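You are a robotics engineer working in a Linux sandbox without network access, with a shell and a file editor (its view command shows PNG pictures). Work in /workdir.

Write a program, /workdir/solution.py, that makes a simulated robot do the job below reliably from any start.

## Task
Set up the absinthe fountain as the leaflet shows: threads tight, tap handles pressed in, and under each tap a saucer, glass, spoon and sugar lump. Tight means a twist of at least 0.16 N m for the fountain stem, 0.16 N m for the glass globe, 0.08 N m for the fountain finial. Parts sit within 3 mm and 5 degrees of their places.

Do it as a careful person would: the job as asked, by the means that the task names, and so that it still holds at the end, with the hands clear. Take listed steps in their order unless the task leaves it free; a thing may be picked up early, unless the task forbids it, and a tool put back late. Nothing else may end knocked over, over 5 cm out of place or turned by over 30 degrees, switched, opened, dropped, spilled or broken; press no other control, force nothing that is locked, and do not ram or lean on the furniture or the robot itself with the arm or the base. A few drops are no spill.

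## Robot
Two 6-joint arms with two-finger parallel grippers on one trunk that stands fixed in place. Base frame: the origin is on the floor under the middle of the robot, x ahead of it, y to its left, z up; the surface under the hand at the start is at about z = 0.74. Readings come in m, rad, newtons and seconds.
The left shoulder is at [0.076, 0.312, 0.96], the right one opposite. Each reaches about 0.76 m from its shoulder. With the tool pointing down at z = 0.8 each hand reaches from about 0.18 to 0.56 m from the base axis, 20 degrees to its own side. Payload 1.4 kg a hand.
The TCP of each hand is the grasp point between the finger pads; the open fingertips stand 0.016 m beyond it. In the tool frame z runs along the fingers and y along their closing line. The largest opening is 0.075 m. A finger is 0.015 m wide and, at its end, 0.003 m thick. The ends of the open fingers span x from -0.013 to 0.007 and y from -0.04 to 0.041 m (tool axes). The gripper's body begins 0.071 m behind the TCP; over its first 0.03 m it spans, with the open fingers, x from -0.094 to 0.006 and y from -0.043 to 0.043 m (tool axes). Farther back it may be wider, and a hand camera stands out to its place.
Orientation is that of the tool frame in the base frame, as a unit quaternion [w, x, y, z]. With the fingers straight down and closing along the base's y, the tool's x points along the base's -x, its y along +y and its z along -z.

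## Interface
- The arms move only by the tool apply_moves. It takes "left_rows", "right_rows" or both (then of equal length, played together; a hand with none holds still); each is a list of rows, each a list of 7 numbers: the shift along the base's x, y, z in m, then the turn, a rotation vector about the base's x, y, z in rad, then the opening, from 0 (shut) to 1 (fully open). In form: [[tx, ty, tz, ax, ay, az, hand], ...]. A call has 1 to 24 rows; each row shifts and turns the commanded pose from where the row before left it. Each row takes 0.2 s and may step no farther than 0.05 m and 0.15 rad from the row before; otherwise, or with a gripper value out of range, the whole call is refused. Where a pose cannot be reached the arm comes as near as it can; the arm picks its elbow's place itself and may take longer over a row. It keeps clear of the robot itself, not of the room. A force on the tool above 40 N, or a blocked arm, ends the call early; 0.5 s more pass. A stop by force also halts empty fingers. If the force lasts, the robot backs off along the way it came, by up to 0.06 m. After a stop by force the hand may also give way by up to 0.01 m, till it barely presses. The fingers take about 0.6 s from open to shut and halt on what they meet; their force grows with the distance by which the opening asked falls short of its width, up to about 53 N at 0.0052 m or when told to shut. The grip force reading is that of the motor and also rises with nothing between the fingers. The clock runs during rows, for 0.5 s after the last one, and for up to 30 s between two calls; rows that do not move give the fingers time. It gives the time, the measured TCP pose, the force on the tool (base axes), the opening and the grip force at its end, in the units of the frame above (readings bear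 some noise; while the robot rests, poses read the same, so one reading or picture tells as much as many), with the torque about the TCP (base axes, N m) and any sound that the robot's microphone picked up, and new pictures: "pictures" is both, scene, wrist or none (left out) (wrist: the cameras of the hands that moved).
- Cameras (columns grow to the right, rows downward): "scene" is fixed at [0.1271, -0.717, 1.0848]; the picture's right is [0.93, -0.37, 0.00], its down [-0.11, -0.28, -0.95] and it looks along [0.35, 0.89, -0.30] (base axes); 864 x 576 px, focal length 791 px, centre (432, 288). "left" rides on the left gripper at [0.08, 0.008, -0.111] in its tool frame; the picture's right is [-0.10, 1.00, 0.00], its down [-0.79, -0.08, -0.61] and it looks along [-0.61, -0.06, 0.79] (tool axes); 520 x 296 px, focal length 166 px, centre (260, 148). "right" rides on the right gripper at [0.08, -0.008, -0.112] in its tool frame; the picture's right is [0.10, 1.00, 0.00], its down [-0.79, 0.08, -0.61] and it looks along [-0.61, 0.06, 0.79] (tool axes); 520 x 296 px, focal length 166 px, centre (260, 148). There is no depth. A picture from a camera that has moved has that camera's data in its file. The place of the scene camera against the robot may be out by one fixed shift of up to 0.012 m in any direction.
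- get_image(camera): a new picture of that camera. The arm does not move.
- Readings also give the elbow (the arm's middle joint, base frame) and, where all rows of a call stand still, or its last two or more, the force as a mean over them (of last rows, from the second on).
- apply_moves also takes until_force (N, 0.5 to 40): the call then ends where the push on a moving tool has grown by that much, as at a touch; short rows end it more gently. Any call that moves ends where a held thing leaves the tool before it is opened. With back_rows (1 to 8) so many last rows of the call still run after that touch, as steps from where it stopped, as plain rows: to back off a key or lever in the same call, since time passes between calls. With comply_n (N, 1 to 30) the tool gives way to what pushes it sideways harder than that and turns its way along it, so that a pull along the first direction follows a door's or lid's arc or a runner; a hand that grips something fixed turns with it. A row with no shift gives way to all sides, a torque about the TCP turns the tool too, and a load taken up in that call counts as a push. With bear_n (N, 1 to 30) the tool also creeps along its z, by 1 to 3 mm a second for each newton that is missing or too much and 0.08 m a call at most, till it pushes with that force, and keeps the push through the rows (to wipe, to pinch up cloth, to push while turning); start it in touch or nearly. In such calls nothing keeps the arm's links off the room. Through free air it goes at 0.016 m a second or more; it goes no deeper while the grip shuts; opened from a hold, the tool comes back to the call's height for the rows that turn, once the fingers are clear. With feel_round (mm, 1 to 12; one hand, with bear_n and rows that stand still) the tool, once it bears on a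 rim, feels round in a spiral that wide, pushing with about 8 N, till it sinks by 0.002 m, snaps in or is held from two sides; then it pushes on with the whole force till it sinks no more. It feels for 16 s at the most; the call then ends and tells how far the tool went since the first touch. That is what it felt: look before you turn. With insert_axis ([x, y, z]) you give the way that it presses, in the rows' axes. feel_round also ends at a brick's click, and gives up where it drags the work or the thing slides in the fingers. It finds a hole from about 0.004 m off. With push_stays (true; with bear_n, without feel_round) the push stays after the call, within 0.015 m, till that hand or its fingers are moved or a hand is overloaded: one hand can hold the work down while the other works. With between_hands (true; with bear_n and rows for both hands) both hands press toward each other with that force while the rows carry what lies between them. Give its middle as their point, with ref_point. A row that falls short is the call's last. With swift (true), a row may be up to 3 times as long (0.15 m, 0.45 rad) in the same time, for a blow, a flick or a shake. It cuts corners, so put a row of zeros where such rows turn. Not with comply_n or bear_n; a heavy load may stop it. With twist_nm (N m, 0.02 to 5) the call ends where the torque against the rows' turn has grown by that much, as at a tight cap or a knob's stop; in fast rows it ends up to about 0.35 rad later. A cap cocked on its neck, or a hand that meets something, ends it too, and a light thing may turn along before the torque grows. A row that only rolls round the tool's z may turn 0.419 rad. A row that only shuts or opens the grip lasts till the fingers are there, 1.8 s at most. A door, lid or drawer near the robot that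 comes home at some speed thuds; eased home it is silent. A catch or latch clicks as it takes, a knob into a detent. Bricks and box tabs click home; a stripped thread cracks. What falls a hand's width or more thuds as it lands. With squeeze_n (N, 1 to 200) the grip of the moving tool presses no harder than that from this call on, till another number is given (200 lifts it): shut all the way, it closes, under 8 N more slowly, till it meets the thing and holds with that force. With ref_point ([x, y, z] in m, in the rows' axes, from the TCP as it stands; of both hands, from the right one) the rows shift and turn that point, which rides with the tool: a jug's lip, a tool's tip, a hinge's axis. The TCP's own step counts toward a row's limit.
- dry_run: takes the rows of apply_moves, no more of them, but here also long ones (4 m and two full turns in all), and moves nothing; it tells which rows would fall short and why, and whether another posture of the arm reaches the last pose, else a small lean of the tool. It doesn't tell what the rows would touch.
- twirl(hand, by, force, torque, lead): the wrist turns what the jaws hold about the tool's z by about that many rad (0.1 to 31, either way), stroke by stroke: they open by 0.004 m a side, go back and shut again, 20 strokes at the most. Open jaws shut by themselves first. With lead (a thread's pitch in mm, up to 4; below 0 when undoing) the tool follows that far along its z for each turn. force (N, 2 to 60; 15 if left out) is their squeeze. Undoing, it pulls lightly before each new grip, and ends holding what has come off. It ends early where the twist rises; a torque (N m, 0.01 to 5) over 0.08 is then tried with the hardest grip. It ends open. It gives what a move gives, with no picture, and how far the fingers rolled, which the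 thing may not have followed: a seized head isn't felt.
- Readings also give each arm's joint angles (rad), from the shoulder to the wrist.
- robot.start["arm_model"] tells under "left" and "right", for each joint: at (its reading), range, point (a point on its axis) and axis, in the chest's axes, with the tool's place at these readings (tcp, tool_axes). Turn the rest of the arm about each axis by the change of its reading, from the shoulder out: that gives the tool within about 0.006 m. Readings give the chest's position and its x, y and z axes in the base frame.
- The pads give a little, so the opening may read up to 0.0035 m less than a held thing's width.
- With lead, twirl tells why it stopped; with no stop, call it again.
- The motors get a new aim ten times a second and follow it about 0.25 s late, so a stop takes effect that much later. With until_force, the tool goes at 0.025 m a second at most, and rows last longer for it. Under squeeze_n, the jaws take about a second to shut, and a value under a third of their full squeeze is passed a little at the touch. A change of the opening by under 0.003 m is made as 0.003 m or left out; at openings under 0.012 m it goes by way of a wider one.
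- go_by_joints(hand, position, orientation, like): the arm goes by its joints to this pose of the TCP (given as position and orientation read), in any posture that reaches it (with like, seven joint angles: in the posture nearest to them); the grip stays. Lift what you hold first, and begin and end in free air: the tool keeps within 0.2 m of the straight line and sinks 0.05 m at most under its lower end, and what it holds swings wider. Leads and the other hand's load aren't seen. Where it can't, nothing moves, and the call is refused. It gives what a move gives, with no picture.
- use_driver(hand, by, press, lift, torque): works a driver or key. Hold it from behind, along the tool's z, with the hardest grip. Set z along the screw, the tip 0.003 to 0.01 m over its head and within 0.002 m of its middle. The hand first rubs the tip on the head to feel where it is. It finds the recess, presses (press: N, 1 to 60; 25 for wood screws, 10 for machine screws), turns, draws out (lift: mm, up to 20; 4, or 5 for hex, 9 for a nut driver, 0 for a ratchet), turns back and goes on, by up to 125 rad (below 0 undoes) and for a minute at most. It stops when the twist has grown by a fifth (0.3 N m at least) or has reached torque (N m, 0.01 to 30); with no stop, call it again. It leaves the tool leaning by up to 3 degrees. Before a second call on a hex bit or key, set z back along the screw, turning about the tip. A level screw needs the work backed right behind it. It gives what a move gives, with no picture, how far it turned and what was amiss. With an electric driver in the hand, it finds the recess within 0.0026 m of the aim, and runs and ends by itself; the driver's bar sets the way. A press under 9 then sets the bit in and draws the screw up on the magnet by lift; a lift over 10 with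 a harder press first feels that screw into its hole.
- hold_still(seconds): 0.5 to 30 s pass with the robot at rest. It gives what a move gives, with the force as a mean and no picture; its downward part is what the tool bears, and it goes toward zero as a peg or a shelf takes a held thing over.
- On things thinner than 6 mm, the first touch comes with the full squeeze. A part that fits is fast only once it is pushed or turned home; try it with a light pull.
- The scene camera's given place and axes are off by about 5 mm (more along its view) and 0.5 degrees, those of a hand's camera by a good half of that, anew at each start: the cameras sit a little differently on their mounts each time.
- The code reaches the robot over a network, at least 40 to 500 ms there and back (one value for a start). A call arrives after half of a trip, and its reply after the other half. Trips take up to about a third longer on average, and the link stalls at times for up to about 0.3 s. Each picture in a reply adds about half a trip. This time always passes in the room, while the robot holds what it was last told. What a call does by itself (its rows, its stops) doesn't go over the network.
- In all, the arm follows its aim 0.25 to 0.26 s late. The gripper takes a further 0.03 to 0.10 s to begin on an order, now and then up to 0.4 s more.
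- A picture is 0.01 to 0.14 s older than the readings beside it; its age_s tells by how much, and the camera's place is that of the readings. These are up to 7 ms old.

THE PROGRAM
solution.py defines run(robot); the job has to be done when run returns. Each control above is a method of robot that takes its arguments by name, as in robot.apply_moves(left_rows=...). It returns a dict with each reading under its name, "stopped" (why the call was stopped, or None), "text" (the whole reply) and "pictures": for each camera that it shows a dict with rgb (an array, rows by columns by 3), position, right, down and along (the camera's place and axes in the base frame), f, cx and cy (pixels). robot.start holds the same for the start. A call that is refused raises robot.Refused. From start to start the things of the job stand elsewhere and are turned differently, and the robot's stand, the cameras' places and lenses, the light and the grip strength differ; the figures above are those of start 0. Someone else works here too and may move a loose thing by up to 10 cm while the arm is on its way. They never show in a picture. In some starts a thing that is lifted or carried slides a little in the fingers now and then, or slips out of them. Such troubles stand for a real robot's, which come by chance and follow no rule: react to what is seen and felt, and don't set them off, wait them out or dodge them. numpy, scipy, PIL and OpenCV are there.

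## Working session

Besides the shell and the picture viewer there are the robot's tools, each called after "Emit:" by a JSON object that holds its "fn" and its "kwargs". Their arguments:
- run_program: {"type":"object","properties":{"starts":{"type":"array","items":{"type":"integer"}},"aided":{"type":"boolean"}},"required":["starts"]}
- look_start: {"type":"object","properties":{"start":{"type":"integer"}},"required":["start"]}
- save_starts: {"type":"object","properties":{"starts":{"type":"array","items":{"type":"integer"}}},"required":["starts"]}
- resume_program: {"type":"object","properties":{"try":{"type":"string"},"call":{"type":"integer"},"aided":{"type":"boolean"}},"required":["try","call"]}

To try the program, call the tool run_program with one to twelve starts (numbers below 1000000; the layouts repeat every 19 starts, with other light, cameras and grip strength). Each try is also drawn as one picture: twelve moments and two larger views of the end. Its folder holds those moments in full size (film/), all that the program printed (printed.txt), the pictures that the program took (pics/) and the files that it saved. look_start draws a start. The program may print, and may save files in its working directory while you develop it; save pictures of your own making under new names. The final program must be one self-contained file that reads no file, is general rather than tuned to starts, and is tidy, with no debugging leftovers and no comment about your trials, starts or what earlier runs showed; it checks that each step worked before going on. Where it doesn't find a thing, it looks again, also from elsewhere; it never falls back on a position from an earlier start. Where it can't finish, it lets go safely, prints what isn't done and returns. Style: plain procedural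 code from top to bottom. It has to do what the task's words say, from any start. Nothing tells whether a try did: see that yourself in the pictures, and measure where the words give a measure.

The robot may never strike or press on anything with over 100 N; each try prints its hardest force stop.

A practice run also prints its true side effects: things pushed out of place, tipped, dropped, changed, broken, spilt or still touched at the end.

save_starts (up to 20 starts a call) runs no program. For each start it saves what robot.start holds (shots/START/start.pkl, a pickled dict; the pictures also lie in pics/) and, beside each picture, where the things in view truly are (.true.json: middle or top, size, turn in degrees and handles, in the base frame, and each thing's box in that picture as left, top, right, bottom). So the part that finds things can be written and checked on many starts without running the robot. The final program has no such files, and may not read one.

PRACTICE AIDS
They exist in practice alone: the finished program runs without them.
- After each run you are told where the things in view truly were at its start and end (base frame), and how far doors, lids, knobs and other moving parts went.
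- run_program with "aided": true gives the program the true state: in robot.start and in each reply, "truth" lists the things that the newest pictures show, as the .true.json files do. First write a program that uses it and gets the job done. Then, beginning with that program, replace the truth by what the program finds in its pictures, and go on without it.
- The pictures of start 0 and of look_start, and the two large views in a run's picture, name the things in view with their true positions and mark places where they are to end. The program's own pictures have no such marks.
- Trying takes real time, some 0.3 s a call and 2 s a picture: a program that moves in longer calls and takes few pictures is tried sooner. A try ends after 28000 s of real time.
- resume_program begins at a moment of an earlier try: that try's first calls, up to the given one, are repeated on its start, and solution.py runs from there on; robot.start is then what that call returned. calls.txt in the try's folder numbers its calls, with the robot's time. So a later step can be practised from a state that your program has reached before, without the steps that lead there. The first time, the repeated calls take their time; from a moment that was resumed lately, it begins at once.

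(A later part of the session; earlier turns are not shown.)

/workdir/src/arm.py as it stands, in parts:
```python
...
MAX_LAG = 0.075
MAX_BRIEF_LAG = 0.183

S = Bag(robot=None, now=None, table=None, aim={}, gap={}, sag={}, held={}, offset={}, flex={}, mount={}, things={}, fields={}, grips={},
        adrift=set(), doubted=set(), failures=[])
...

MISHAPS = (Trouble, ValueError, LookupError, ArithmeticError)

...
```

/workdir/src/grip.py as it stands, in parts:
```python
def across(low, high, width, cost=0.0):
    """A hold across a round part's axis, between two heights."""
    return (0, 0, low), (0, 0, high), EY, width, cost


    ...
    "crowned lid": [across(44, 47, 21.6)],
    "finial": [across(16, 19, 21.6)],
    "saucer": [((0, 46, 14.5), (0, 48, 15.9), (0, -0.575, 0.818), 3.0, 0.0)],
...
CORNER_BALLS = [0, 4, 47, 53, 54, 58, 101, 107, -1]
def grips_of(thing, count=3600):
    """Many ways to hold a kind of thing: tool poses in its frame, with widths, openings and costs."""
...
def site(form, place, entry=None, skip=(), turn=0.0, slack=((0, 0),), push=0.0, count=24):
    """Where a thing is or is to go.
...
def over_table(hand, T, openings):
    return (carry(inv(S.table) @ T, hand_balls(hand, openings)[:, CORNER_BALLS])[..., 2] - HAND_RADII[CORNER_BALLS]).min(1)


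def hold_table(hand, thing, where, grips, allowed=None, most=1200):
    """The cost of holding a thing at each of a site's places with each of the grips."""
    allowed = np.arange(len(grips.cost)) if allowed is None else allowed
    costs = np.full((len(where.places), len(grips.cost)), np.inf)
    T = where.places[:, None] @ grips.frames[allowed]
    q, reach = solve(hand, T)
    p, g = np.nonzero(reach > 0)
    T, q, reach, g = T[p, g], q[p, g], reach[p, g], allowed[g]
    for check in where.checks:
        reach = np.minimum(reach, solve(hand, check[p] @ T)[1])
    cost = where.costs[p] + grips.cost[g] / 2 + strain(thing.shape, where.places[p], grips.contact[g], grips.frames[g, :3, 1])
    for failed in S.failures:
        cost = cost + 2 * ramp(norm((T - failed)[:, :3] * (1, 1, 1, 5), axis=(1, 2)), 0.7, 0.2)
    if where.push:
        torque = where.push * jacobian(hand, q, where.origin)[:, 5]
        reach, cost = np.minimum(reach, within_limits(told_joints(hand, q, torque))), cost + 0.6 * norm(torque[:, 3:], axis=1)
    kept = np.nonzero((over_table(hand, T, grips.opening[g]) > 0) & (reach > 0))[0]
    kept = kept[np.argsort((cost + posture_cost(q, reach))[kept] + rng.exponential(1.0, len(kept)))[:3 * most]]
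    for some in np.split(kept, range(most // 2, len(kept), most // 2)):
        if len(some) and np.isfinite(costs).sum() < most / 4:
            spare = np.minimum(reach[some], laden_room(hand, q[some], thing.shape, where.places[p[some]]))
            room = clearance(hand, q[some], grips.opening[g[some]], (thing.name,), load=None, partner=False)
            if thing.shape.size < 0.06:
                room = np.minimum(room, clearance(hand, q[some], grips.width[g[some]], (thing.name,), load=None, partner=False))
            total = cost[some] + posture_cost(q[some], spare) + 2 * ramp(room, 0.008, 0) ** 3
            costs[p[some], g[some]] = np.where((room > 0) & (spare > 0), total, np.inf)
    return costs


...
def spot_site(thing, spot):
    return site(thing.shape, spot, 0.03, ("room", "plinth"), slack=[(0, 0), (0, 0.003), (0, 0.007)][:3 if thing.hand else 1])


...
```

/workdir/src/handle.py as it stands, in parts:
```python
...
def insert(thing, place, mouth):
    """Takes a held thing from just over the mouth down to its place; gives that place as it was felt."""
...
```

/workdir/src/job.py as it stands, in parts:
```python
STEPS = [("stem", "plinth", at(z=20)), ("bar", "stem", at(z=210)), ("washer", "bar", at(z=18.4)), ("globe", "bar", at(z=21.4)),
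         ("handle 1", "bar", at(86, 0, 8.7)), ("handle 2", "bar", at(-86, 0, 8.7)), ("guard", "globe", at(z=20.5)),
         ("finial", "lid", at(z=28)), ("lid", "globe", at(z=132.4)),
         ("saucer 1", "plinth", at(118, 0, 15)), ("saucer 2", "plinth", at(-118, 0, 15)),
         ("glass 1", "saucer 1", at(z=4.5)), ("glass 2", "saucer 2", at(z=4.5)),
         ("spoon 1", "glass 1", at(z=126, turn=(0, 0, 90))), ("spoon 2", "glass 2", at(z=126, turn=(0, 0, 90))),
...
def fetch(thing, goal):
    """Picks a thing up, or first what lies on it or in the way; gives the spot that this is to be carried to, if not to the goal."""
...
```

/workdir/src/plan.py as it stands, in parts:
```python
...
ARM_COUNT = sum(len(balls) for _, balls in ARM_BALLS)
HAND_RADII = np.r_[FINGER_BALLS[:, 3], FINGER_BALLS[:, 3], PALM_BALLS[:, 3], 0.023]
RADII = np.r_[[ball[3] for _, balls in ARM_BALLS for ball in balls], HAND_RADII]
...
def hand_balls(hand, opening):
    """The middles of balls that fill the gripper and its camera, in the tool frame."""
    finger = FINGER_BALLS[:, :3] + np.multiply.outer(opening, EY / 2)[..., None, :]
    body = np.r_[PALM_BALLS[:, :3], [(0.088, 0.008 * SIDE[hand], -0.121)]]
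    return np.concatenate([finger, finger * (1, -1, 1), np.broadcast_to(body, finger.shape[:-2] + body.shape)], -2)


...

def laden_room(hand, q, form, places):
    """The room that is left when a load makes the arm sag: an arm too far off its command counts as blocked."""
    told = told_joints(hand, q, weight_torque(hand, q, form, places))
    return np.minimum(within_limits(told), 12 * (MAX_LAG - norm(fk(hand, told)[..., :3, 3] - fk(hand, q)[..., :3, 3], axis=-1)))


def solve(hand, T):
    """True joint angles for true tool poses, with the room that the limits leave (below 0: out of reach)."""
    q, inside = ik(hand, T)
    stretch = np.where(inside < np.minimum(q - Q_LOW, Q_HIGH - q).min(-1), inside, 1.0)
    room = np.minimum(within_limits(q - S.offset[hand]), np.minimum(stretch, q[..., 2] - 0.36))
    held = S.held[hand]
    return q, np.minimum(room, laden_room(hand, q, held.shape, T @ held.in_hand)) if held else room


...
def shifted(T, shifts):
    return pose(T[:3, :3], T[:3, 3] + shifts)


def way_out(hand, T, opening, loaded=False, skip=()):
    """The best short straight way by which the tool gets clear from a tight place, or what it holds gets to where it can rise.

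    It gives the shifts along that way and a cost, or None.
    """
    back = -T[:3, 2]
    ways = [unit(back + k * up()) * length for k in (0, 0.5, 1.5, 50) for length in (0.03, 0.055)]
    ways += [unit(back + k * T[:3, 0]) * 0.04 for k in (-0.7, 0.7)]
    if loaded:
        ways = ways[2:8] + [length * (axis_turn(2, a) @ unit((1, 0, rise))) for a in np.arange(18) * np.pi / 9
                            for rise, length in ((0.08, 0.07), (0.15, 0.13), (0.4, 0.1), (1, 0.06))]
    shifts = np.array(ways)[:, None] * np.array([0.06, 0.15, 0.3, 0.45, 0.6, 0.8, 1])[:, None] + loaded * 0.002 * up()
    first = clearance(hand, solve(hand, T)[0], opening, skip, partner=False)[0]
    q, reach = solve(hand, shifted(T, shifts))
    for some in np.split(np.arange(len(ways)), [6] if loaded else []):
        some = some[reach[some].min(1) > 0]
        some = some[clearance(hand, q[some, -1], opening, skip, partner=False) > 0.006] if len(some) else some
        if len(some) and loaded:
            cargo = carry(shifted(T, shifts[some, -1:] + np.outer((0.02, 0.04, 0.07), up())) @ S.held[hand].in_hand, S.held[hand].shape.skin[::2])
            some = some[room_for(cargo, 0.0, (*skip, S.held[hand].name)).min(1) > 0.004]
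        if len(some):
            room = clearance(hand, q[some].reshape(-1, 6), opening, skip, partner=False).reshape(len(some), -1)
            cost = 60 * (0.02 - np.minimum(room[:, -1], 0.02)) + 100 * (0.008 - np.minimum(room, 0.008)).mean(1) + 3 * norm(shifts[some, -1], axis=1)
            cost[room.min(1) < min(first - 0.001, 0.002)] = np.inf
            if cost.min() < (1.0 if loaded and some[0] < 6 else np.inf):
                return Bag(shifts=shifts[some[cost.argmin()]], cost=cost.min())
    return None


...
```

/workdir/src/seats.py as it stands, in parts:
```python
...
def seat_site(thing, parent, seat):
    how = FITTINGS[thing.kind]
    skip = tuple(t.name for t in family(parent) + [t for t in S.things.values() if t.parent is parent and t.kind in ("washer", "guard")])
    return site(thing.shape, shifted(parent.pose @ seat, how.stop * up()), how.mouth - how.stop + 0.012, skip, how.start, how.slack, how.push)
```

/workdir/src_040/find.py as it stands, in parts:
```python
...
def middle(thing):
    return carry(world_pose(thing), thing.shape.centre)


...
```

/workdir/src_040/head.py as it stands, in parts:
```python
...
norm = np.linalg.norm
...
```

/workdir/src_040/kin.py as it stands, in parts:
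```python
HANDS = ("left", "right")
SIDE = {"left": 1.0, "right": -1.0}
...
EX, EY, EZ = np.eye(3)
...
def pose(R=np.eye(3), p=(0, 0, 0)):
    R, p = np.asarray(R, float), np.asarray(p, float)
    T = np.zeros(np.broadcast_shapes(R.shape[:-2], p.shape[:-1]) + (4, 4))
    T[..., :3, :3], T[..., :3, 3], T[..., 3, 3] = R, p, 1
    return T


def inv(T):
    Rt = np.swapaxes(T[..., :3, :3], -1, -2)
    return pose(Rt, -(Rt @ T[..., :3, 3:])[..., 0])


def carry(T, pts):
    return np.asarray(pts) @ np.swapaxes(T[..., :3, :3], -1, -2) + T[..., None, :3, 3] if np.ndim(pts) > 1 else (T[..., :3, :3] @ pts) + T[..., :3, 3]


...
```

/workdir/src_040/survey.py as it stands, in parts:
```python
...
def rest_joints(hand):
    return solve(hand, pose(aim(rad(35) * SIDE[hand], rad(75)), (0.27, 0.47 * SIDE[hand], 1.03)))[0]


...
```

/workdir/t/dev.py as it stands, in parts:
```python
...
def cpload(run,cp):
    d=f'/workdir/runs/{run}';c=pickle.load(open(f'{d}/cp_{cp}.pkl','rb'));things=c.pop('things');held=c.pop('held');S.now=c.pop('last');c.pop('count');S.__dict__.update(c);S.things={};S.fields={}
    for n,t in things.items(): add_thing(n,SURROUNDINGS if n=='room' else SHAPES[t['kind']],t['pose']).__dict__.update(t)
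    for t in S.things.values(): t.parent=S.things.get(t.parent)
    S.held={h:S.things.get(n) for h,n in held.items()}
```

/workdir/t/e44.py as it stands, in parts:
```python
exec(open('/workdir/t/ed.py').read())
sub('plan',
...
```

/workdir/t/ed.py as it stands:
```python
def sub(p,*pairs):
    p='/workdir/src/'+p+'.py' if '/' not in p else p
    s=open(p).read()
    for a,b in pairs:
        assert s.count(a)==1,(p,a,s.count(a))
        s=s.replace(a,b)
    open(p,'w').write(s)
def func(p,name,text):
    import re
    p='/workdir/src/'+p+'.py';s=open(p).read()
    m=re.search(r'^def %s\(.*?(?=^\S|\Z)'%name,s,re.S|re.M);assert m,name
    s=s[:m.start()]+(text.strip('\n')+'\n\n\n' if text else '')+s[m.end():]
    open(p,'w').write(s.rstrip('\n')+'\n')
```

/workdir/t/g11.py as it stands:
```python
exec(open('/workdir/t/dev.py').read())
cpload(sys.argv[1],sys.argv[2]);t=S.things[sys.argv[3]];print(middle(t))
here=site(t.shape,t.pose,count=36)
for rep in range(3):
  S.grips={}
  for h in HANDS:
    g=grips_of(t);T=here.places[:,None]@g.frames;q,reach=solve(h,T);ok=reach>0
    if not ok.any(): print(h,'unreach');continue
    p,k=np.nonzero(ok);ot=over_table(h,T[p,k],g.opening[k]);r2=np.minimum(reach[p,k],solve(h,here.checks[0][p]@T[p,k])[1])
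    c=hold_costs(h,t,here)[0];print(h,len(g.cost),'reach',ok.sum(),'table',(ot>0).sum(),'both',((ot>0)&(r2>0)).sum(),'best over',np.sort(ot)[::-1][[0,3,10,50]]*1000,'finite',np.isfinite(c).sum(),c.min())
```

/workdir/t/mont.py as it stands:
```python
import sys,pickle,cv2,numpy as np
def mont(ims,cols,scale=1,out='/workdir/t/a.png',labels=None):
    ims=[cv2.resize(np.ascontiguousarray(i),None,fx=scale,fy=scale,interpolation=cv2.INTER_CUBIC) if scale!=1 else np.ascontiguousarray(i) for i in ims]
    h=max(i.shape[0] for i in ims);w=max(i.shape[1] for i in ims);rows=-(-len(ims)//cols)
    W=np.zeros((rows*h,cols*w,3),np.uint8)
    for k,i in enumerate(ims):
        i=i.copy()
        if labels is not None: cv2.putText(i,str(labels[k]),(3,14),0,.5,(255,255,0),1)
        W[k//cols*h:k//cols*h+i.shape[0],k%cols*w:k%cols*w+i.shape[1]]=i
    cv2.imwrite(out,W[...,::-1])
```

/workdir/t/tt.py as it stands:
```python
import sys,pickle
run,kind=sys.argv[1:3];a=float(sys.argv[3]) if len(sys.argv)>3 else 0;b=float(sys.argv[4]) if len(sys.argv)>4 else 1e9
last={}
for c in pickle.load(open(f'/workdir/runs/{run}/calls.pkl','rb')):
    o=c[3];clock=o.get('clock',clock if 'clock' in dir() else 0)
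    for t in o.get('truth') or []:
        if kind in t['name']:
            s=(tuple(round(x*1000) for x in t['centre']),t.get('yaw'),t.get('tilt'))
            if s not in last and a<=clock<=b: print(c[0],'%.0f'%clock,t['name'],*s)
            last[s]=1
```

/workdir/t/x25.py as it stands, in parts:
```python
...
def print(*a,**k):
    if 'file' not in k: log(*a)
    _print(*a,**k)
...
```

View /workdir/t/a.png

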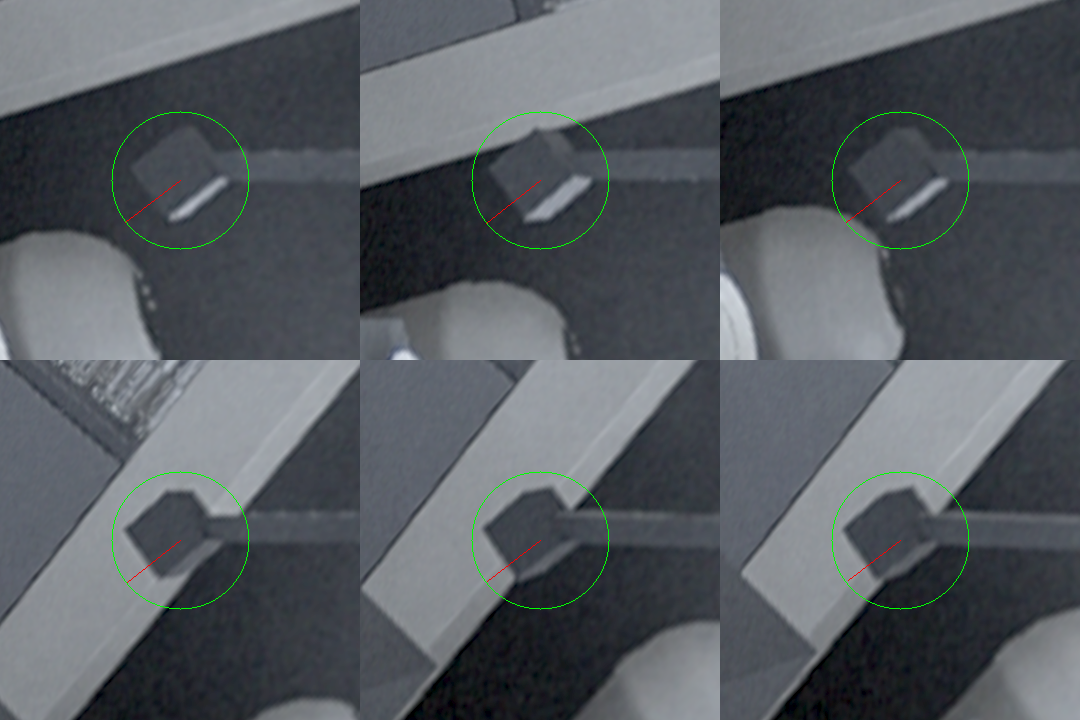

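```bash
cd /workdir; cp -r src src_042; cat > /tmp/e.py <<'E'
exec(open('/workdir/t/ed.py').read())
sub('plan',("PALM_BALLS[:, 3], 0.023]","PALM_BALLS[:, 3], 0.02]"),("[(0.088, 0.008 * SIDE[hand], -0.121)]","[(0.0885, 0.008 * SIDE[hand], -0.1225)]"),
 ("def laden_room(hand, q, form, places):","def laden_room(hand, q, form, places, lag=MAX_LAG):"),("12 * (MAX_LAG - norm","12 * (lag - norm"),
 ("def solve(hand, T):","def solve(hand, T, lag=MAX_LAG):"),("laden_room(hand, q, held.shape, T @ held.in_hand))","laden_room(hand, q, held.shape, T @ held.in_hand, lag))"),
 ("    q, reach = solve(hand, shifted(T, shifts))\n    for some in np.split","    q, reach = solve(hand, shifted(T, shifts), np.linspace(MAX_LIFT_LAG, MAX_LAG, 7))\n    for some in np.split"))
sub('arm',("MAX_BRIEF_LAG = 0.183","MAX_LIFT_LAG = 0.088\nMAX_BRIEF_LAG = 0.183"))
sub('grip',("laden_room(hand, q[some], thing.shape, where.places[p[some]]))","laden_room(hand, q[some], thing.shape, where.places[p[some]], MAX_LAG if where.entry else MAX_LIFT_LAG))"))
E
python3 /tmp/e.py; python3 t/g11.py 042_start35 guard finial; python3 t/g8.py "[9,9,9]" stem;  python3 t/g8.py "[16,16]" finial
```

```text
[ 0.74  -0.221  0.742]
left unreach
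right 3600 reach 12066 table 0 both 0 best over [-0.396 -1.103 -1.535 -3.135] finite 0 inf
left unreach
right 3600 reach 12004 table 0 both 0 best over [-0.266 -1.045 -1.503 -2.853] finite 0 inf
left unreach
right 3600 reach 11386 table 0 both 0 best over [-0.573 -1.417 -1.906 -3.274] finite 0 inf
 9 stem       7.3s l c11.6 z40 p31/31 => l c2.9 z81 p62/19
 9 stem       6.3s l c9.5 z35 p31/30 => l c1.3 z80 p66/24
 9 stem       6.1s l c11.8 z35 p31/45 => l c1.9 z93 p67/18
16 finial     1.2s r c7.4 z19 p41/42
16 finial     1.0s r c7.4 z19 p41/42
```

```bash
cd /workdir; cat > t/g13.py <<'E'
exec(open('/workdir/t/dev.py').read())
cpload('042_start35','guard');t=S.things['finial'];print(carry(inv(S.table),middle(t))*1000,(inv(S.table)@t.pose)[:3,2],t.pose[:3,3])
here=site(t.shape,t.pose,count=36);h='right'
g=grips_of(t);T=here.places[:,None]@g.frames;q,reach=solve(h,T);p,k=np.nonzero(reach>0);ot=over_table(h,T[p,k],g.opening[k])
for i in np.argsort(-ot)[:8]:
    TT=T[p[i],k[i]];print((carry(inv(S.table)@TT,hand_balls(h,g.opening[k[i]])[CORNER_BALLS])[:,2]-HAND_RADII[CORNER_BALLS])*1000,'pitch %.0f'%np.degrees(np.arcsin(-TT[2,2])),q[p[i],k[i]].round(2),reach[p[i],k[i]].round(3),carry(inv(g.frames[k[i]]),g.contact[k[i]])*1000)
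print(hand_balls(h,.03)[CORNER_BALLS]*1000)
E
python3 t/g13.py; python3 t/tt.py 042_start35 finial | head
```

```text
[ 198.513 -457.818   10.228] [-0.373 -0.928  0.003] [ 0.746 -0.206  0.741]
[ -0.396   6.637  38.747  83.293  15.418  22.452  65.071 109.617  31.073] pitch 40 [ 0.04  1.39  0.7   0.31  1.09 -1.15] 0.336 [ 2.411  0.    14.5  ]
[ 17.548  14.875  73.966  57.039   1.733  -0.939  47.641  30.715 120.462] pitch 58 [0.05 1.52 0.39 0.67 1.53 1.94] 0.034 [ 0.402  0.    14.5  ]
[ 17.118  14.723  74.223  59.055   1.303  -1.092  47.899  32.73  118.886] pitch 58 [0.05 1.51 0.4  0.68 1.56 1.94] 0.037 [ 2.119  0.    14.5  ]
[ -1.103   7.253  29.811  82.731  14.712  23.067  56.136 109.055   4.303] pitch 32 [-0.01  1.4   0.76  0.16  0.87 -1.15] 0.402 [ 2.836  0.    13.   ]
[ -1.244   4.382  43.604  79.234  14.571  20.197  69.928 105.558  52.499] pitch 48 [ 0.09  1.48  0.46  0.52  1.27 -1.14] 0.095 [ 0.088  0.    14.5  ]
[ -1.344   5.663  37.931  82.309  14.471  21.478  64.256 108.633  30.589] pitch 40 [ 0.05  1.4   0.67  0.32  1.09 -1.15] 0.314 [ 2.425  0.    13.   ]
[18.897 18.903 73.732 73.769 -1.428 -1.422 39.899 39.937 89.949] pitch 51 [0.14 1.36 0.74 0.43 1.89 1.98] 0.084 [ 1.037  0.    14.5  ]
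[18.828 18.97  73.775 74.67  -1.496 -1.355 39.943 40.838 88.92 ] pitch 51 [0.15 1.38 0.7  0.46 1.91 1.99] 0.075 [-1.375  0.    14.5  ]
[[   4.5   16.5   14.5]
 [  -7.5   16.5   14.5]
 [  -6.    27.   -62. ]
 [ -82.    27.   -62. ]
 [   4.5  -16.5   14.5]
 [  -7.5  -16.5   14.5]
 [  -6.   -27.   -62. ]
 [ -82.   -27.   -62. ]
 [  88.5   -8.  -122.5]]
1 2 fountain finial (750, -222, 751) 62.0 90
```

```bash
cd /workdir; cat > /tmp/e.py <<'E'
exec(open('/workdir/t/ed.py').read())
sub('grip',('"finial": [across(16, 19, 21.6)],','"finial": [across(16, 19, 21.6), across(16, 19, 21.6), ((0, 0, 16.5), (0, 0, 16.5), EZ, 33, 2.0)],'))
E
python3 /tmp/e.py; cat > t/g14.py <<'E'
exec(open('/workdir/t/dev.py').read())
class Picked(Exception): pass
def pick(thing,move): raise Picked(thing,move)
for rep in range(int(sys.argv[4]) if len(sys.argv)>4 else 2):
    cpload(sys.argv[1],sys.argv[2]);S.grips={};J={h:rest_joints(h) for h in HANDS};joints=lambda h:J[h]
    n,p,seat=[s for s in STEPS if s[0]==sys.argv[3]][0];t=S.things[n];par=S.things[p];t0=time.process_time();out=[]
    t.parent=None;goal=seat_site(t,par,seat)
    for k in range(5):
        log=lambda *a:None;told=lambda m:''
        try: fetch(t,goal)
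        except Picked as e: th,m=e.args
        except Trouble as e: out.append('NONE');break
        pit=lambda w:np.degrees(np.arcsin(-(w.place@m.grip.frame)[2,2]))
        out.append('%s%s c%.1f z%.0f w%.0f p%.0f/%.0f'%(th.name+' ' if th is not t else '',m.hand[0],m.cost,m.grip.contact[2]*1000,m.grip.width*1000,pit(m.start),pit(m.end)))
        th.pose=m.end.place;th.onward=th.onward+m.onward;th.parent=None
        if m.site is goal: break
    print('%4.1fs %s'%(time.process_time()-t0,' => '.join(out)),flush=True)
E
python3 t/g14.py 042_start35 guard finial 3; ls runs/042_start36/cp*; python3 t/g14.py 042_start36 sugar2 "glass 1" 1;  python3 t/g14.py 042_start36 sugar2 "glass 2" 1; grep -n "REVIEW\|TRUE" runs/042_start36/log.txt | tail -22
```

```text
 1.9s r c6.0 z16 w33 p39/89 => r c1.5 z17 w22 p54/36
 1.6s r c6.6 z16 w33 p38/87 => l c4.1 z19 w22 p67/23
 1.7s r c6.4 z16 w33 p38/82 => r c2.0 z18 w22 p60/30
runs/042_start36/cp_bar.pkl
runs/042_start36/cp_end.pkl
runs/042_start36/cp_finial.pkl
runs/042_start36/cp_finial_started.pkl
runs/042_start36/cp_glass1.pkl
runs/042_start36/cp_glass2.pkl
runs/042_start36/cp_globe.pkl
runs/042_start36/cp_globe_started.pkl
runs/042_start36/cp_guard.pkl
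runs/042_start36/cp_handle1.pkl
runs/042_start36/cp_handle2.pkl
runs/042_start36/cp_lid.pkl
runs/042_start36/cp_saucer1.pkl
runs/042_start36/cp_saucer2.pkl
runs/042_start36/cp_spoon1.pkl
runs/042_start36/cp_spoon2.pkl
runs/042_start36/cp_stem.pkl
runs/042_start36/cp_stem_started.pkl
runs/042_start36/cp_stock.pkl
runs/042_start36/cp_sugar1.pkl
runs/042_start36/cp_sugar2.pkl
runs/042_start36/cp_washer.pkl
172: 1402   TRUE handle 1 par [-0.  -0.2] nom [-0.  -0.2] z 240 yaw 1 tilt 0
205: 1575   TRUE handle 2 par [ -12.  -171.8] nom [ -12.  -171.8] z 240 yaw 1 tilt 0
229: 1668   TRUE handle 2 par [-8.   0.2] nom [-8.   0.2] z 240 yaw 7 tilt 0
257: 1775   TRUE guard par [ 2. -2.] nom [ 2. -2.] z 313 yaw 23 tilt 0
300: 2040   TRUE guard par [-2.  0.] nom [-2.  0.] z 313 yaw -42 tilt 0
355: 2644   TRUE lid par [0. 0.] nom [0. 0.] z 386 yaw -16 tilt 0
380: 2775   TRUE saucer 1 par [-1.8 -2.3] nom [-1.8 -2.3] z 9 yaw 23 tilt 0
400: 2879   TRUE saucer 2 par [-1.2 -0.7] nom [-1.2 -0.7] z 9 yaw 8 tilt 0
422: 2987   TRUE glass 1 par [ 0. -1.] nom [-1.8 -3.3] z 66 yaw 27 tilt 0
444: 3111   TRUE glass 2 par [ 1. -1.] nom [-0.2 -1.7] z 66 yaw 24 tilt 0
466: 3217   TRUE spoon 1 par [ 0.8 -0.2] nom [-0.9 -3.5] z 130 yaw 0 tilt 0
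488: 3316   TRUE spoon 2 par [-0.2  2.8] nom [-0.4  1.1] z 130 yaw 0 tilt 0
510: 3423   TRUE sugar 1 par [1.2 3.2] nom [ 0.2 -0.3] z 139 yaw 1 tilt 0
532: 3515   TRUE sugar 1 par [-0.8 -0.8] nom [-2.8 -4.3] z 139 yaw 1 tilt 0
562: 3684   TRUE sugar 2 par [1.2 1.2] nom [0.8 1.3] z 139 yaw -1 tilt 0
573: 3767   TRUE saucer 1 par [-1.8 -2.3] nom [-1.8 -2.3] z 9 yaw 23 tilt 0
583: 3797   TRUE glass 1 par [ 0. -1.] nom [-1.8 -3.3] z 66 yaw 27 tilt 0
584: 3797 REVIEW the glass 1 sits off its place
591: 3866   TRUE saucer 2 par [-1.2 -0.7] nom [-1.2 -0.7] z 9 yaw 8 tilt 0
601: 3895   TRUE glass 2 par [ 1. -1.] nom [-0.2 -1.7] z 66 yaw 24 tilt 0
608: 3913   TRUE spoon 2 par [-0.2  1.8] nom [-0.4  0.1] z 130 yaw 0 tilt 0
612: 3913   TRUE sugar 2 par [1.2 1.2] nom [0.8 1.3] z 139 yaw -1 tilt 0Traceback (most recent call last):
  File "/workdir/t/g14.py", line 10, in <module>
    try: fetch(t,goal)
         ~~~~~^^^^^^^^
  File "/workdir/src/job.py", line 86, in fetch
    moves = (plan_move(blocker, spot, 0) for spot in aside(blocker, away=middle(thing))[:3]) if blocker else ()
                                                     ~~~~~^^^^^^^^^^^^^^^^^^^^^^^^^^^^^
  File "/workdir/src/job.py", line 49, in aside
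    homes = [thing.home] * (thing.kind in ("spoon", "washer", "bar") and thing.home is not None and norm(thing.home[:3, 3] - thing.pose[:3, 3]) > 0.1)
            ~~~~~~~~~~~~~^~~~~~~~~~~~~~~~~~~~~~~~~~~~~~~~~~~~~~~~~~~~~~~~~~~~~~~~~~~~~~~~~~~~~~~~~~~~~~~~~~~~~~~~~~~~~~~~~~~~~~~~~~~~~~~~~~~~~~~~~~~~~
TypeError: can't multiply sequence by non-int of type 'numpy.bool'
Traceback (most recent call last):
  File "/workdir/t/g14.py", line 10, in <module>
    try: fetch(t,goal)
         ~~~~~^^^^^^^^
  File "/workdir/src/job.py", line 86, in fetch
    moves = (plan_move(blocker, spot, 0) for spot in aside(blocker, away=middle(thing))[:3]) if blocker else ()
                                                     ~~~~~^^^^^^^^^^^^^^^^^^^^^^^^^^^^^
  File "/workdir/src/job.py", line 49, in aside
    homes = [thing.home] * (thing.kind in ("spoon", "washer", "bar") and thing.home is not None and norm(thing.home[:3, 3] - thing.pose[:3, 3]) > 0.1)
            ~~~~~~~~~~~~~^~~~~~~~~~~~~~~~~~~~~~~~~~~~~~~~~~~~~~~~~~~~~~~~~~~~~~~~~~~~~~~~~~~~~~~~~~~~~~~~~~~~~~~~~~~~~~~~~~~~~~~~~~~~~~~~~~~~~~~~~~~~~
TypeError: can't multiply sequence by non-int of type 'numpy.bool'
```

```bash
cd /workdir; grep -n '\] \* \|" \* ' src/*.py | grep -v 'aimed(hand)\] \* [0-9]' | grep -n '\] \* (\|\] \* [a-z]\|" \* ' | cut -c1-210; cat src/find.py
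```

```text
1:src/arm.py:52:    return q - S.offset[hand] - S.flex[hand] * (own_torque(hand, q - S.offset[hand]) + torque) - torque / STIFFNESS
2:src/arm.py:68:    return read_joints(hand) + S.offset[hand] + S.flex[hand] * borne_torque(hand)
3:src/arm.py:129:    stopped, held = S.now["stopped"] or "fell short" * ("short" in S.now["text"]), S.held[hand]
5:src/calib.py:25:    view.q = view.read + S.offset[view.hand] + S.flex[view.hand] * view.torque + play
6:src/calib.py:29:    q = view.facing + S.offset[partner] + S.flex[partner] * view.facing_torque
7:src/calib.py:77:    noise = (0.25 + 0.035 * (sizes[ia] + sizes[ib])) / views[0].f * np.sqrt(spots[ia, 2] * spots[ib, 2])
9:src/calib.py:107:        J = sparse.csr_matrix(((np.c_[turns_a, shifts, turns_b, -shifts] * weight[:, None]).ravel(), columns.ravel(),
10:src/find.py:28:    depth = np.float32(M[2, 0] * np.arange(len(xs)) + M[2, 2]) + np.float32(M[2, 1] * np.arange(len(ys)))[:, None]
11:src/find.py:58:    behind = [board[0, 0] * xs + board[0, 1] * ys[:, None] + board[0, 2] * height + board[0, 3] > 0 for height in heights]
12:src/find.py:65:            total += seen[..., :2] * ((depth > 0.04) * (1 - far * seen[..., 2]) / (depth * depth + 0.02))[..., None]
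13:src/grip.py:37:        frames = pose(R, contact - R[..., 0] * aside[:, None] - R[..., 2] * depth[:, None])
14:src/grip.py:72:    checks += [np.broadcast_to(turn_about(place[:3, 3], -turn * up()), places.shape)] * (turn > 0)
15:src/grip.py:103:        cost = cost + 2 * ramp(norm((T - failed)[:, :3] * (1, 1, 1, 5), axis=(1, 2)), 0.7, 0.2)
16:src/grip.py:234:        stops += [(first.cost + last.cost, there, first, last)] * bool(last.cost < np.inf)
17:src/handle.py:136:    lead = 0.0012 * horizontal(slant) / slant[2] * (weight > 0)
21:src/handle.py:397:        thing.pose = shifted(thing.pose, -sink[last] * up())
22:src/handle.py:429:    hands = [hand] + [other(hand)] * post_helper(thing, way, way.place[:3, 3] + (mouth + 0.004) * up(), parent)
23:src/job.py:49:    homes = [thing.home] * (thing.kind in ("spoon", "washer", "bar") and thing.home is not None and norm(thing.home[:3, 3] - thing.pose[:3, 3]) > 0.1)
25:src/job.py:148:            S.failures += [way.place @ inv(held.in_hand)] * (held.grip.faults > 1)
26:src/look.py:50:    A, down = np.kron(np.eye(2), start[:3, :3].T), np.r_[0, 0, 0, up() @ tool(thing.hand)[:3, :3] * (1, 0, 1)]
27:src/look.py:103:    contact, down = carry(thing.in_hand, thing.grip.contact), -unit(up() @ tool(thing.hand)[:3, :3] * (1, 0, 1))
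28:src/look.py:110:    odd = 0.03 * np.abs(turns)[:, None, None] + 0.3 * norm(slides, axis=-1) + 1.5 * norm(slides - np.maximum(slides @ down, 0)[..., None] * down, axis=-1)
29:src/plan.py:203:    shifts = np.array(ways)[:, None] * np.array([0.06, 0.15, 0.3, 0.45, 0.6, 0.8, 1])[:, None] + loaded * 0.002 * up()
30:src/sight.py:16:    red, green, blue = (rgb[..., k] * view.balance[k] for k in range(3))
31:src/sight.py:99:    line = edges.pixels[:, None] + offsets[:, None] * edges.across[:, None]
32:src/sight.py:100:    along = edges.across[:, None, ::-1] * (0.9, -0.9)
33:src/sight.py:133:    return strength[:, 1:-1] * ((here >= before) & (here > after)) * np.sqrt(np.sqrt(here / (here.max(1, keepdims=True) + 1e-6))), offsets
34:src/sight.py:160:    edges.pixels = edges.pixels + flaws[:2] + (slopes[:, -2:] @ flaws[2:])[:, None] * edges.across
35:src/sight.py:194:                    new[:, np.r_[6 * k:6 * k + 6, size + own, -1]] = np.c_[seen.slopes, seen.miss] * np.sqrt(seen.weight)[:, None]
36:src/solid.py:21:    normals = unit(ends - outline)[:, ::-1] * (1, -1)
37:src/solid.py:29:            distance = np.minimum(distance, norm(grid - a - along[..., None] * (b - a), axis=-1))
38:src/solid.py:33:    rings = np.concatenate(rings + [rings[0][:1]] * int(outline[:, 0].min() > 0 and inside_from > len(outline)))
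39:src/solid.py:111:        materials += [piece.material] * kept.sum()
40:src/solid.py:114:        paints += [piece.material] * len(skins[-1])
41:src/solid.py:119:    crease = (norm(links[:, 0] - links[:, 2], axis=1) < 1e-6) & ((links[:, 1] * links[:, 3]).sum(1) < 0.85)
42:src/solid.py:120:    tangents = np.concatenate([links[:, 1::2], -(links[:, ::2] * links[:, 1::2]).sum(2, keepdims=True)], 2)
PAINTED = {GOLD: GOLD, WOOD: WOOD, RED: RED, BLUE: BLUE, BLACK: BLACK, WHITE: WHITE, STEEL: WHITE}


def on_table(x, y, yaw, rest):
    return S.table @ pose(axis_turn(2, yaw), np.stack(np.broadcast_arrays(x, y, 0), -1)) @ rest


def up():
    return S.table[:3, 2]


def horizontal(vector):
    return vector - (vector @ up()) * up()


def middle(thing):
    return carry(world_pose(thing), thing.shape.centre)


def grid_over(low, high, step):
    return [np.arange(a, b + step / 2, step) for a, b in zip(low, high)]


def level_warp(view, image, xs, ys, height):
    """What a picture shows at the cells of a level grid over the table, and how far ahead these lie."""
    M = (inv(view.pose) @ S.table)[:3] @ np.array([[xs[1] - xs[0], 0, xs[0]], [0, ys[1] - ys[0], ys[0]], [0, 0, height], [0, 0, 1]])
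    H = np.array([[view.f, 0, view.centre[0]], [0, view.f, view.centre[1]], [0, 0, 1]]) @ M
    depth = np.float32(M[2, 0] * np.arange(len(xs)) + M[2, 2]) + np.float32(M[2, 1] * np.arange(len(ys)))[:, None]
    return cv2.warpPerspective(image, H, (len(xs), len(ys)), flags=cv2.INTER_LINEAR | cv2.WARP_INVERSE_MAP), depth


def cover(mask, view, piece, place):
    pixels, depth = project(view, carry(place @ piece.place, piece.skin[::len(piece.skin) // 500 + 1, :3]))
    if (depth > 0.02).sum() > 3:
        outline = cv2.convexHull(np.int32(pixels[depth > 0.02].round()))
        cv2.polylines(cv2.fillConvexPoly(mask, outline, 1), [outline], True, 1, 3)
    return mask


def open_view(view, paint=None, skip=()):
    """The pixels that show neither an arm nor a known thing of that paint."""
    mask = view.mask.copy()
    pixels, depth = project(view, view.arm[:, :3])
    for (u, v), d, r in zip(pixels[depth > 0.05], depth[depth > 0.05], view.arm[depth > 0.05, 3]):
        cv2.circle(mask, (int(u), int(v)), int(r / d * view.f), 1, -1)
    for thing in S.things.values():
        for piece in thing.shape.pieces:
            if thing.name not in skip and not thing.lost and paint is not None and PAINTED.get(piece.material) == paint:
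                cover(mask, view, piece, place_in(view, thing))
    return np.float32(mask == 0)


def paint_layers(views, paint, xs, ys, heights, skip):
    """For each height, how well the pictures agree that the cells of a grid have that paint."""
    sums = np.zeros((len(heights), len(ys), len(xs), 2), np.float32)
    leaflet = S.things.get("leaflet")
    board = inv(leaflet.pose @ leaflet.shape.pieces[0].place) @ S.table if leaflet else np.eye(4)
    behind = [board[0, 0] * xs + board[0, 1] * ys[:, None] + board[0, 2] * height + board[0, 3] > 0 for height in heights]
    for view in views:
        free = open_view(view, paint, skip)
        screen = cover(np.zeros_like(free), view, leaflet.shape.pieces[0], leaflet.pose) if leaflet else 0 * free
        image = np.dstack([np.float32(likeness(view, np.float32(view.rgb), paint)) * free, free, screen])
        for total, height, far in zip(sums, heights, behind):
            seen, depth = level_warp(view, image, xs, ys, height)
            total += seen[..., :2] * ((depth > 0.04) * (1 - far * seen[..., 2]) / (depth * depth + 0.02))[..., None]
    return sums[..., 0] / (sums[..., 1] + 4)


def yaws_of(form, rest, step):
    upright = rest[2, 2] > 0.999
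    if upright and form.folds == 0:
        return np.zeros(1)
    span = 2 * np.pi / (form.folds if upright else 1)
    return np.linspace(0, span, int(np.clip(span * form.size / step, 6, 72)), endpoint=False)


def best_cells(scores, yaws, xs, ys, rest, apart, count):
    """The places at the highest peaks of scores that are given for each yaw and cell."""
    top = scores.max(0)
    rows, columns = np.nonzero(top == ndimage.maximum_filter(top, 2 * int(apart / (xs[1] - xs[0])) + 1))
    found = []
    for k in np.argsort(-top[rows, columns])[:count]:
        i, j = rows[k], columns[k]
        found.append((float(top[i, j]), on_table(xs[j], ys[i], yaws[scores[:, i, j].argmax()], rest)))
    return found


def paint_scan(form, rest, views, low, high, skip=()):
    """Likely places of a shape on the table, going by its colours."""
    cell = np.clip(form.size / 22, 0.003, 0.007)
    xs, ys = grid_over(low - form.size / 2, high + form.size / 2, cell)
    side = np.arange(-int(form.size / cell) - 4, int(form.size / cell) + 5) * cell
    flat = np.stack(np.meshgrid(side, side), -1).reshape(-1, 2)
    yaws = yaws_of(form, rest, 2.2 * cell)
    scores = np.zeros((len(yaws), len(ys), len(xs)), np.float32)
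    heights = carry(rest, form.skin)[:, 2]
    shown = form.normals @ rest[2, :3] > -0.3
    paints = {PAINTED[m] for m in set(form.paints) if m in PAINTED and (form.paints == m).mean() > 0.03}
    for paint in paints:
        pieces = [p for p in form.pieces if PAINTED.get(p.material) == paint]
        own = shown & np.isin(form.paints, [p.material for p in pieces])
        levels = np.unique(np.round(np.percentile(heights[own], (15, 40, 65, 90)) / 0.003)) * 0.003
        away = np.array([pieces_distance(pieces, carry(inv(rest), np.c_[flat, np.full(len(flat), z)])) for z in levels])
        inside, around = away < 0.53 * cell, (away > 1.3 * cell) & (away < 3.7 * cell)
        masks = np.float32(inside / inside.sum() - 0.8 * around / around.sum()).reshape(len(levels), len(side), -1)
        for layer, mask in zip(paint_layers(views, paint, xs, ys, levels, skip), masks):
            for score, yaw in zip(scores, yaws):
                turn = cv2.getRotationMatrix2D((len(side) // 2,) * 2, -np.degrees(yaw), 1)
                score += cv2.filter2D(layer, -1, cv2.warpAffine(mask, turn, mask.shape)) / len(paints)
    scores[:, :, (xs < low[0]) | (xs > high[0])] = -1
    scores[:, (ys < low[1]) | (ys > high[1])] = -1
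    return best_cells(scores, yaws, xs, ys, rest, min(form.size / 2, 0.02), 5)


def edge_field(view):
    """For eight directions, how much more of an edge each pixel is near than its surroundings are; last, if it is in view."""
    if id(view) not in S.fields:
        image = cv2.GaussianBlur(np.float32(view.rgb), (0, 0), 0.6)
        gx, gy = cv2.Sobel(image, -1, 1, 0) / 8, cv2.Sobel(image, -1, 0, 1) / 8
        xx, yy, xy, light = (cv2.transform(x, THIRDS[None]) for x in (gx * gx, gy * gy, gx * gy, image))
        free, fields = open_view(view), []
        strength = free * (xx + yy) / (xx + yy + (0.5 * view.grain + 0.03 * (light + 20)) ** 2)
        for angle in np.float32(np.arange(8) * np.pi / 4):
            along = np.square(np.square(0.5 + ((xx - yy) * np.cos(angle) + 2 * xy * np.sin(angle)) / (2 * (xx + yy) + 1e-6)))
            near = cv2.GaussianBlur(cv2.dilate(strength * along, np.ones((3, 3))), (0, 0), 1.05)
            fields.append(near - 0.8 * cv2.blur(near, (19, 19)))
        S.fields[id(view)] = view, np.int8(100 * free * np.array(fields + [free]))
    return S.fields[id(view)][1]


def edge_scores(view, form, place, shifts, most=40):
    """How well a picture shows a shape's edges when it is shifted from a place, and how much of them it could show."""
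    edges = edges_in(view, form, place, most=most)
    if len(edges.points) <= 8:
        return np.zeros((2,) + shifts.shape[:-1])
    pixels = project(view, edges.points + shifts[..., None, :])[0]
    u, v = np.moveaxis(np.clip(np.rint(pixels), 0, 2 * view.centre).astype(int), -1, 0)
    turn = np.rint(np.arctan2(edges.across[:, 1], edges.across[:, 0]) * 8 / np.pi).astype(int) % 8
    return np.array([edge_field(view)[turn, v, u].sum(-1), edge_field(view)[8, v, u].sum(-1)])


def edge_scan(form, rest, views, low, high, skip=()):
    """Likely places of a shape on the table, going by its edges."""
    step = np.clip(form.size / 10, 0.002, 0.004)
    xs, ys = grid_over(low, high, step)
    yaws = yaws_of(form, rest, 2.5 * step)
    scores, weights = np.zeros((2, len(yaws), len(ys), len(xs)), np.float32)
    tiles = [(rows, columns) for rows in np.array_split(np.arange(len(ys)), int(np.ptp(ys) / 0.075) + 1)
             for columns in np.array_split(np.arange(len(xs)), int(np.ptp(xs) / 0.075) + 1)]
    centres = [carry(on_table(xs[c].mean(), ys[r].mean(), 0, rest), form.centre) for r, c in tiles]
    chosen = [best_views(views, centre, 7) for centre in centres]
    for view in views:
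        own = [tile for tile, some in zip(tiles, chosen) if any(v is view for v in some)]
        for (rows, columns), k in product(own, range(len(yaws))):
            x, y = xs[columns], ys[rows]
            shifts = np.stack(np.meshgrid(x - x.mean(), y - y.mean()), -1) @ S.table[:3, :2].T
            score, weight = edge_scores(view, form, on_table(x.mean(), y.mean(), yaws[k], rest), shifts)
            scores[k][np.ix_(rows, columns)] += score
            weights[k][np.ix_(rows, columns)] += weight
    return best_cells(scores / (weights + 4000), yaws, xs, ys, rest, min(form.size / 2, 0.02), 5)


def best_views(views, point, count):
    """Near pictures that show a point from different sides."""
    shown = [v for v in views if in_picture(v, *project(v, point), 12) and not behind_hand(v, point)[0]]
    ways = np.array([v.pose[:3, 3] - point for v in shown]).reshape(-1, 3)
    cost, chosen = np.log(norm(ways, axis=1)), []
    if "leaflet" in S.things and shown:
        cost += 2 * blocked(opaque(SHAPES["leaflet"], S.things["leaflet"].pose, -0.005), point + ways, point)
    for _ in range(min(count, len(shown))):
        k = cost.argmin()
        chosen.append(shown[k])
        cost += 0.4 * np.exp((unit(ways) @ unit(ways[k]) - 1) / 0.05)
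        cost[k] = np.inf
    return chosen


def paint_agreement(form, place, views, skip=(), hand=None):
    """The share of a shape's visible skin that has the right colour in the pictures."""
    shares, weights = [0.5], [1e-3]
    for view in views:
        seen = place if hand is None else view.tools[hand] @ place
        points, eye = carry(seen, form.skin), view.pose[:3, 3]
        facing = (unit(eye - points) * (form.normals @ seen[:3, :3].T)).sum(1)
        kept = np.nonzero((facing > 0.4) & in_picture(view, *project(view, points)) & np.isin(form.paints, (GOLD, WOOD, RED, WHITE)))[0]
        kept = kept[::len(kept) // 120 + 1]
        screens = opaque(form, seen) + screens_before(view, carry(seen, form.centre), form.size, skip)
        kept = kept[~blocked(screens, points[kept], eye) & ~behind_arm(view, points[kept])]
        for material in set(form.paints[kept]):
            own = kept[form.paints[kept] == material]
            shares.append(likeness(view, lookup(view.rgb, project(view, points[own])[0][None])[0].astype(np.float32), material).mean())
            weights.append(len(own))
    return np.average(shares, weights=weights)


def intrusion(form, place, skip):
    """How deep a shape at a place would lie in the known things."""
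    points = carry(place, form.skin[::3])
    if any(t.shape is form and t.name not in skip and not t.lost and norm(middle(t) - carry(place, form.centre)) < 0.7 * form.size for t in S.things.values()):
        return form.size
    return max(-room_for(points, 0.0, skip), 0)


def confirm(form, start, views, skip=(), shift=0.008):
    """Fits a shape that rests on the table to the pictures, and scores how well it explains them."""
    views = best_views(views, carry(start, form.centre), 8)
    ranges = [r for r in (0.008, 0.006, 0.004, 0.003, 0.002) if r <= shift] + [0.001, 0.0005]
    result = fit([guess(form, start, doubt(start, shift, 0.0015, 0.01 if start[:3, 2] @ up() > 0.99 else 0.03, 0.3, up()), skip)], views, ranges)
    result.paint = paint_agreement(form, result.place, views, skip)
    result.score = result.support * (1 if GLASS in form.paints else 0.5 + result.paint) * ramp(intrusion(form, result.place, skip), 0.012, 0.005)
    return result


def find_table(views):
    """Finds the table's outline in a picture from above that is put together from the views."""
    xs, ys = grid_over((0.05, -0.7), (0.98, 1.15), 0.004)
    layers = []
    for view in views:
        seen, depth = level_warp(view, np.dstack([np.log(view.rgb * view.balance + 10), open_view(view)]), xs, ys, 0)
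        layers.append(np.where((seen[..., 3:] > 0.99) & (np.abs(depth[..., None] - 0.3) < 0.25), seen[..., :3], 9).astype(np.float16))
    layers = np.sort(layers, 0)
    top = np.float32(np.take_along_axis(layers, (layers < 9).sum(0, keepdims=True) // 2, 0)[0])
    change = top - np.median(top[(np.abs(ys + 0.1) < 0.2)][:, np.abs(xs - 0.5) < 0.2], (0, 1))
    like = np.float32(np.exp(-change.var(2) / 0.04 ** 2 - change.mean(2) ** 2 / 0.5 ** 2))
    beyond = (np.abs(np.stack(np.meshgrid(*grid_over(-TABLE_HALF - 0.12, TABLE_HALF + 0.12, 0.004)), -1)) - TABLE_HALF).max(-1)
    mask = np.float32(-np.sign(beyond) * (np.abs(beyond) < 0.018))
    yaws = rad(np.arange(-10, 10.1, 0.5))
    turns = [cv2.getRotationMatrix2D((mask.shape[1] / 2, mask.shape[0] / 2), -np.degrees(yaw), 1) for yaw in yaws]
    scores = np.array([cv2.filter2D(like, -1, cv2.warpAffine(mask, turn, mask.shape[::-1]), borderType=cv2.BORDER_CONSTANT) for turn in turns])
    start = best_cells(scores, yaws, xs, ys, np.eye(4), 0.05, 1)[0][1]
    S.table = fit([guess(TABLE, start, doubt(start, 0.01, 0.01, 0.02, 0.02))], views, (0.01, 0.008, 0.006, 0.004, 0.003, 0.002, 0.001, 0.001)).place


def search(kind, views, low, high, skip=(), thorough=False):
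    """The best fit of a kind of thing within a part of the table, or None."""
    form = SHAPES[kind]
    scan = edge_scan if thorough or kind in ("glass", "guard", "sugar", "globe") else paint_scan
    sought, rests = BALL if kind == "globe" else form, form.rests[:None if thorough else form.usual]
    proposals = sorted((p for rest in (BALL.rests if sought is BALL else rests) for p in scan(sought, rest, views, low, high, skip)), key=lambda p: -p[0])
    starts = [start for value, start in proposals if value > 0.5 * proposals[0][0] and intrusion(sought, start, skip) < 0.02][:4 + 3 * thorough]
    results = sorted((confirm(sought, start, views, skip) for start in starts), key=lambda r: -r.score)
    if results and any(rest[2, 2] < 0.9 for rest in rests):
        spots = [carry(inv(S.table) @ r.place, sought.centre)[:2] for r in results[:1 + (sought is BALL)]]
        results = [] if sought is BALL else results
        for spot, rest in product(spots, rests):
            near = edge_scan(form, rest, views, spot - form.size / 4, spot + form.size / 4, skip)
            results += [confirm(form, start, views, skip, 0.004) for value, start in near[:2] if value > 0.7 * near[0][0]]
    return max(results, key=lambda r: r.score, default=None)


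def level_table(views):
    """Sets the table's plane by the heights at which the things on it are seen."""
    rows = []
    for thing in [t for t in S.things.values() if t.kind in ("plinth", "saucer", "lid", "dish", "holder", "rack", "washer stand", "bar stand", "guard")]:
        result = fit([guess(thing.shape, thing.pose, doubt(thing.pose, 0.004, 0.005, 0.01, 0.03, up()), [thing.name])],
                     best_views(views, middle(thing), 12), (0.003, 0.002, 0.001, 0.0005))
        thing.pose = result.place
        x, y, z = carry(inv(S.table), result.place[:3, 3])
        rows.append(np.array([1, x, y, z]) / np.sqrt(result.spread[5, 5] + 0.0005 ** 2))
    rows = np.r_[rows, np.diag([100, 200, 200, 0])]
    lift, along_x, along_y = np.linalg.lstsq(rows[:, :3], rows[:, 3])[0]
    S.table = S.table @ pose(rot([along_y, -along_x, 0]), (0, 0, lift))
```

```bash
cd /workdir; cat > /tmp/e.py <<'E'
exec(open('/workdir/t/ed.py').read())
sub('job',('''    homes = [thing.home] * (thing.kind in ("spoon", "washer", "bar") and thing.home is not None and norm(thing.home[:3, 3] - thing.pose[:3, 3]) > 0.1)
    return [spot_site(thing, spot) for spot in [*homes, *spots[np.argsort(cost)[:25]]]]''',
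'''    spots = list(spots[np.argsort(cost)[:25]])
    if thing.kind in ("spoon", "washer", "bar") and thing.home is not None and norm(thing.home[:3, 3] - thing.pose[:3, 3]) > 0.1:
        spots.insert(0, thing.home)
    return [spot_site(thing, spot) for spot in spots]'''))
sub('arm',("MISHAPS = (Trouble, ValueError, LookupError, ArithmeticError)","MISHAPS = (Trouble, ValueError, TypeError, AttributeError, LookupError, ArithmeticError)"))
E
python3 /tmp/e.py;python3 t/g14.py 042_start36 sugar2 "glass 1" 2;  python3 t/g14.py 042_start36 sugar2 "glass 2" 1; tail -12 runs/042_start36/log.txt | cut -c1-200
```

```text
 3.1s sugar 1 r c5.6 z11 w16 p39/39 => spoon 1 l c1.0 z1 w11 p55/56 => r c1.0 z86 w62 p12/12
 4.4s sugar 1 r c5.8 z10 w16 p39/39 => spoon 1 l c1.3 z1 w10 p62/63 => r c0.9 z89 w62 p5/5
 2.8s sugar 2 l c3.4 z11 w16 p70/70 => spoon 2 l c1.2 z1 w11 p54/55 => l c1.2 z89 w64 p16/16
 3913 TROUBLE no grip is within reach
 3913 TROUBLE no grip is within reach
 3913 TROUBLE no grip is within reach
 3913 TROUBLE no grip is within reach
 3913 TROUBLE no grip is within reach
 3913 TROUBLE no grip is within reach
 3913 TROUBLE no grip is within reach
 3913 TROUBLE no grip is within reach
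 3913 Stopped: no grip is within reach.
 3957 Not done: glass 1.
 3957 checkpoint end call 2209 cpu 567
 3957 end cpu 567
```

```bash
cd /workdir; ls runs/042_start37 | grep -v cp_; cat runs/042_start37/printed.txt | head -30; ls runs/042_start37/film | head -30; grep TRUE runs/042_start37/log.txt | tail -9;  grep TRUE runs/042_start48/log.txt | tail -9
```

```text
calls.pkl
calls.txt
film
film.png
fits
log.txt
ov
pics
printed.txt
solution.py
views.pkl
The fountain is set up.
00_0s.png
01_76s.png
02_134s.png
03_305s.png
04_584s.png
05_803s.png
06_1101s.png
07_1359s.png
08_1859s.png
09_2540s.png
10_2816s.png
11_3237s.png
 3062   TRUE sugar 2 par [ 0.2 -1.8] nom [-1.7  0.4] z 139 yaw 0 tilt 0
 3090   TRUE saucer 1 par [ 0.7 -1.4] nom [ 0.7 -1.4] z 9 yaw -20 tilt 0
 3124   TRUE glass 1 par [-1.  1.] nom [-0.3 -0.4] z 66 yaw -2 tilt 0
 3124   TRUE spoon 1 par [-0.2 -0.8] nom [-0.5 -1.2] z 130 yaw -1 tilt 0
 3149   TRUE sugar 1 par [0.2 0.8] nom [-0.3 -0.4] z 139 yaw 0 tilt 0
 3181   TRUE saucer 2 par [-1.7 -0.6] nom [-1.7 -0.6] z 9 yaw 40 tilt 0
 3201   TRUE glass 2 par [-1.  1.] nom [-2.7  0.4] z 66 yaw 29 tilt 0
 3223   TRUE spoon 2 par [0.8 1.8] nom [-1.9  2.2] z 130 yaw 0 tilt 0
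 3223   TRUE sugar 2 par [ 0.2 -1.8] nom [-1.7  0.4] z 139 yaw 0 tilt 0
 3308   TRUE sugar 2 par [ 1.1 -0.3] nom [-0.2 -0.8] z 139 yaw 0 tilt 0
 3345   TRUE saucer 1 par [ 0.2 -1.2] nom [ 0.2 -1.2] z 9 yaw -4 tilt 0
 3383   TRUE glass 1 par [1. 2.] nom [1.2 0.8] z 66 yaw -18 tilt 0
 3383   TRUE spoon 1 par [-0.1  0.3] nom [1.  1.2] z 130 yaw 0 tilt 0
 3383   TRUE sugar 1 par [-0.9 -0.3] nom [0.2 0.8] z 139 yaw -1 tilt 0
 3421   TRUE saucer 2 par [-0.2 -0.8] nom [-0.2 -0.8] z 9 yaw 34 tilt 0
 3450   TRUE glass 2 par [-2.  1.] nom [-2.2  0.2] z 66 yaw -27 tilt 0
 3450   TRUE spoon 2 par [ 0.9 -0.7] nom [-1.3 -0.5] z 130 yaw 0 tilt 0
 3450   TRUE sugar 2 par [ 1.1 -0.3] nom [-0.2 -0.8] z 139 yaw 0 tilt 0
```

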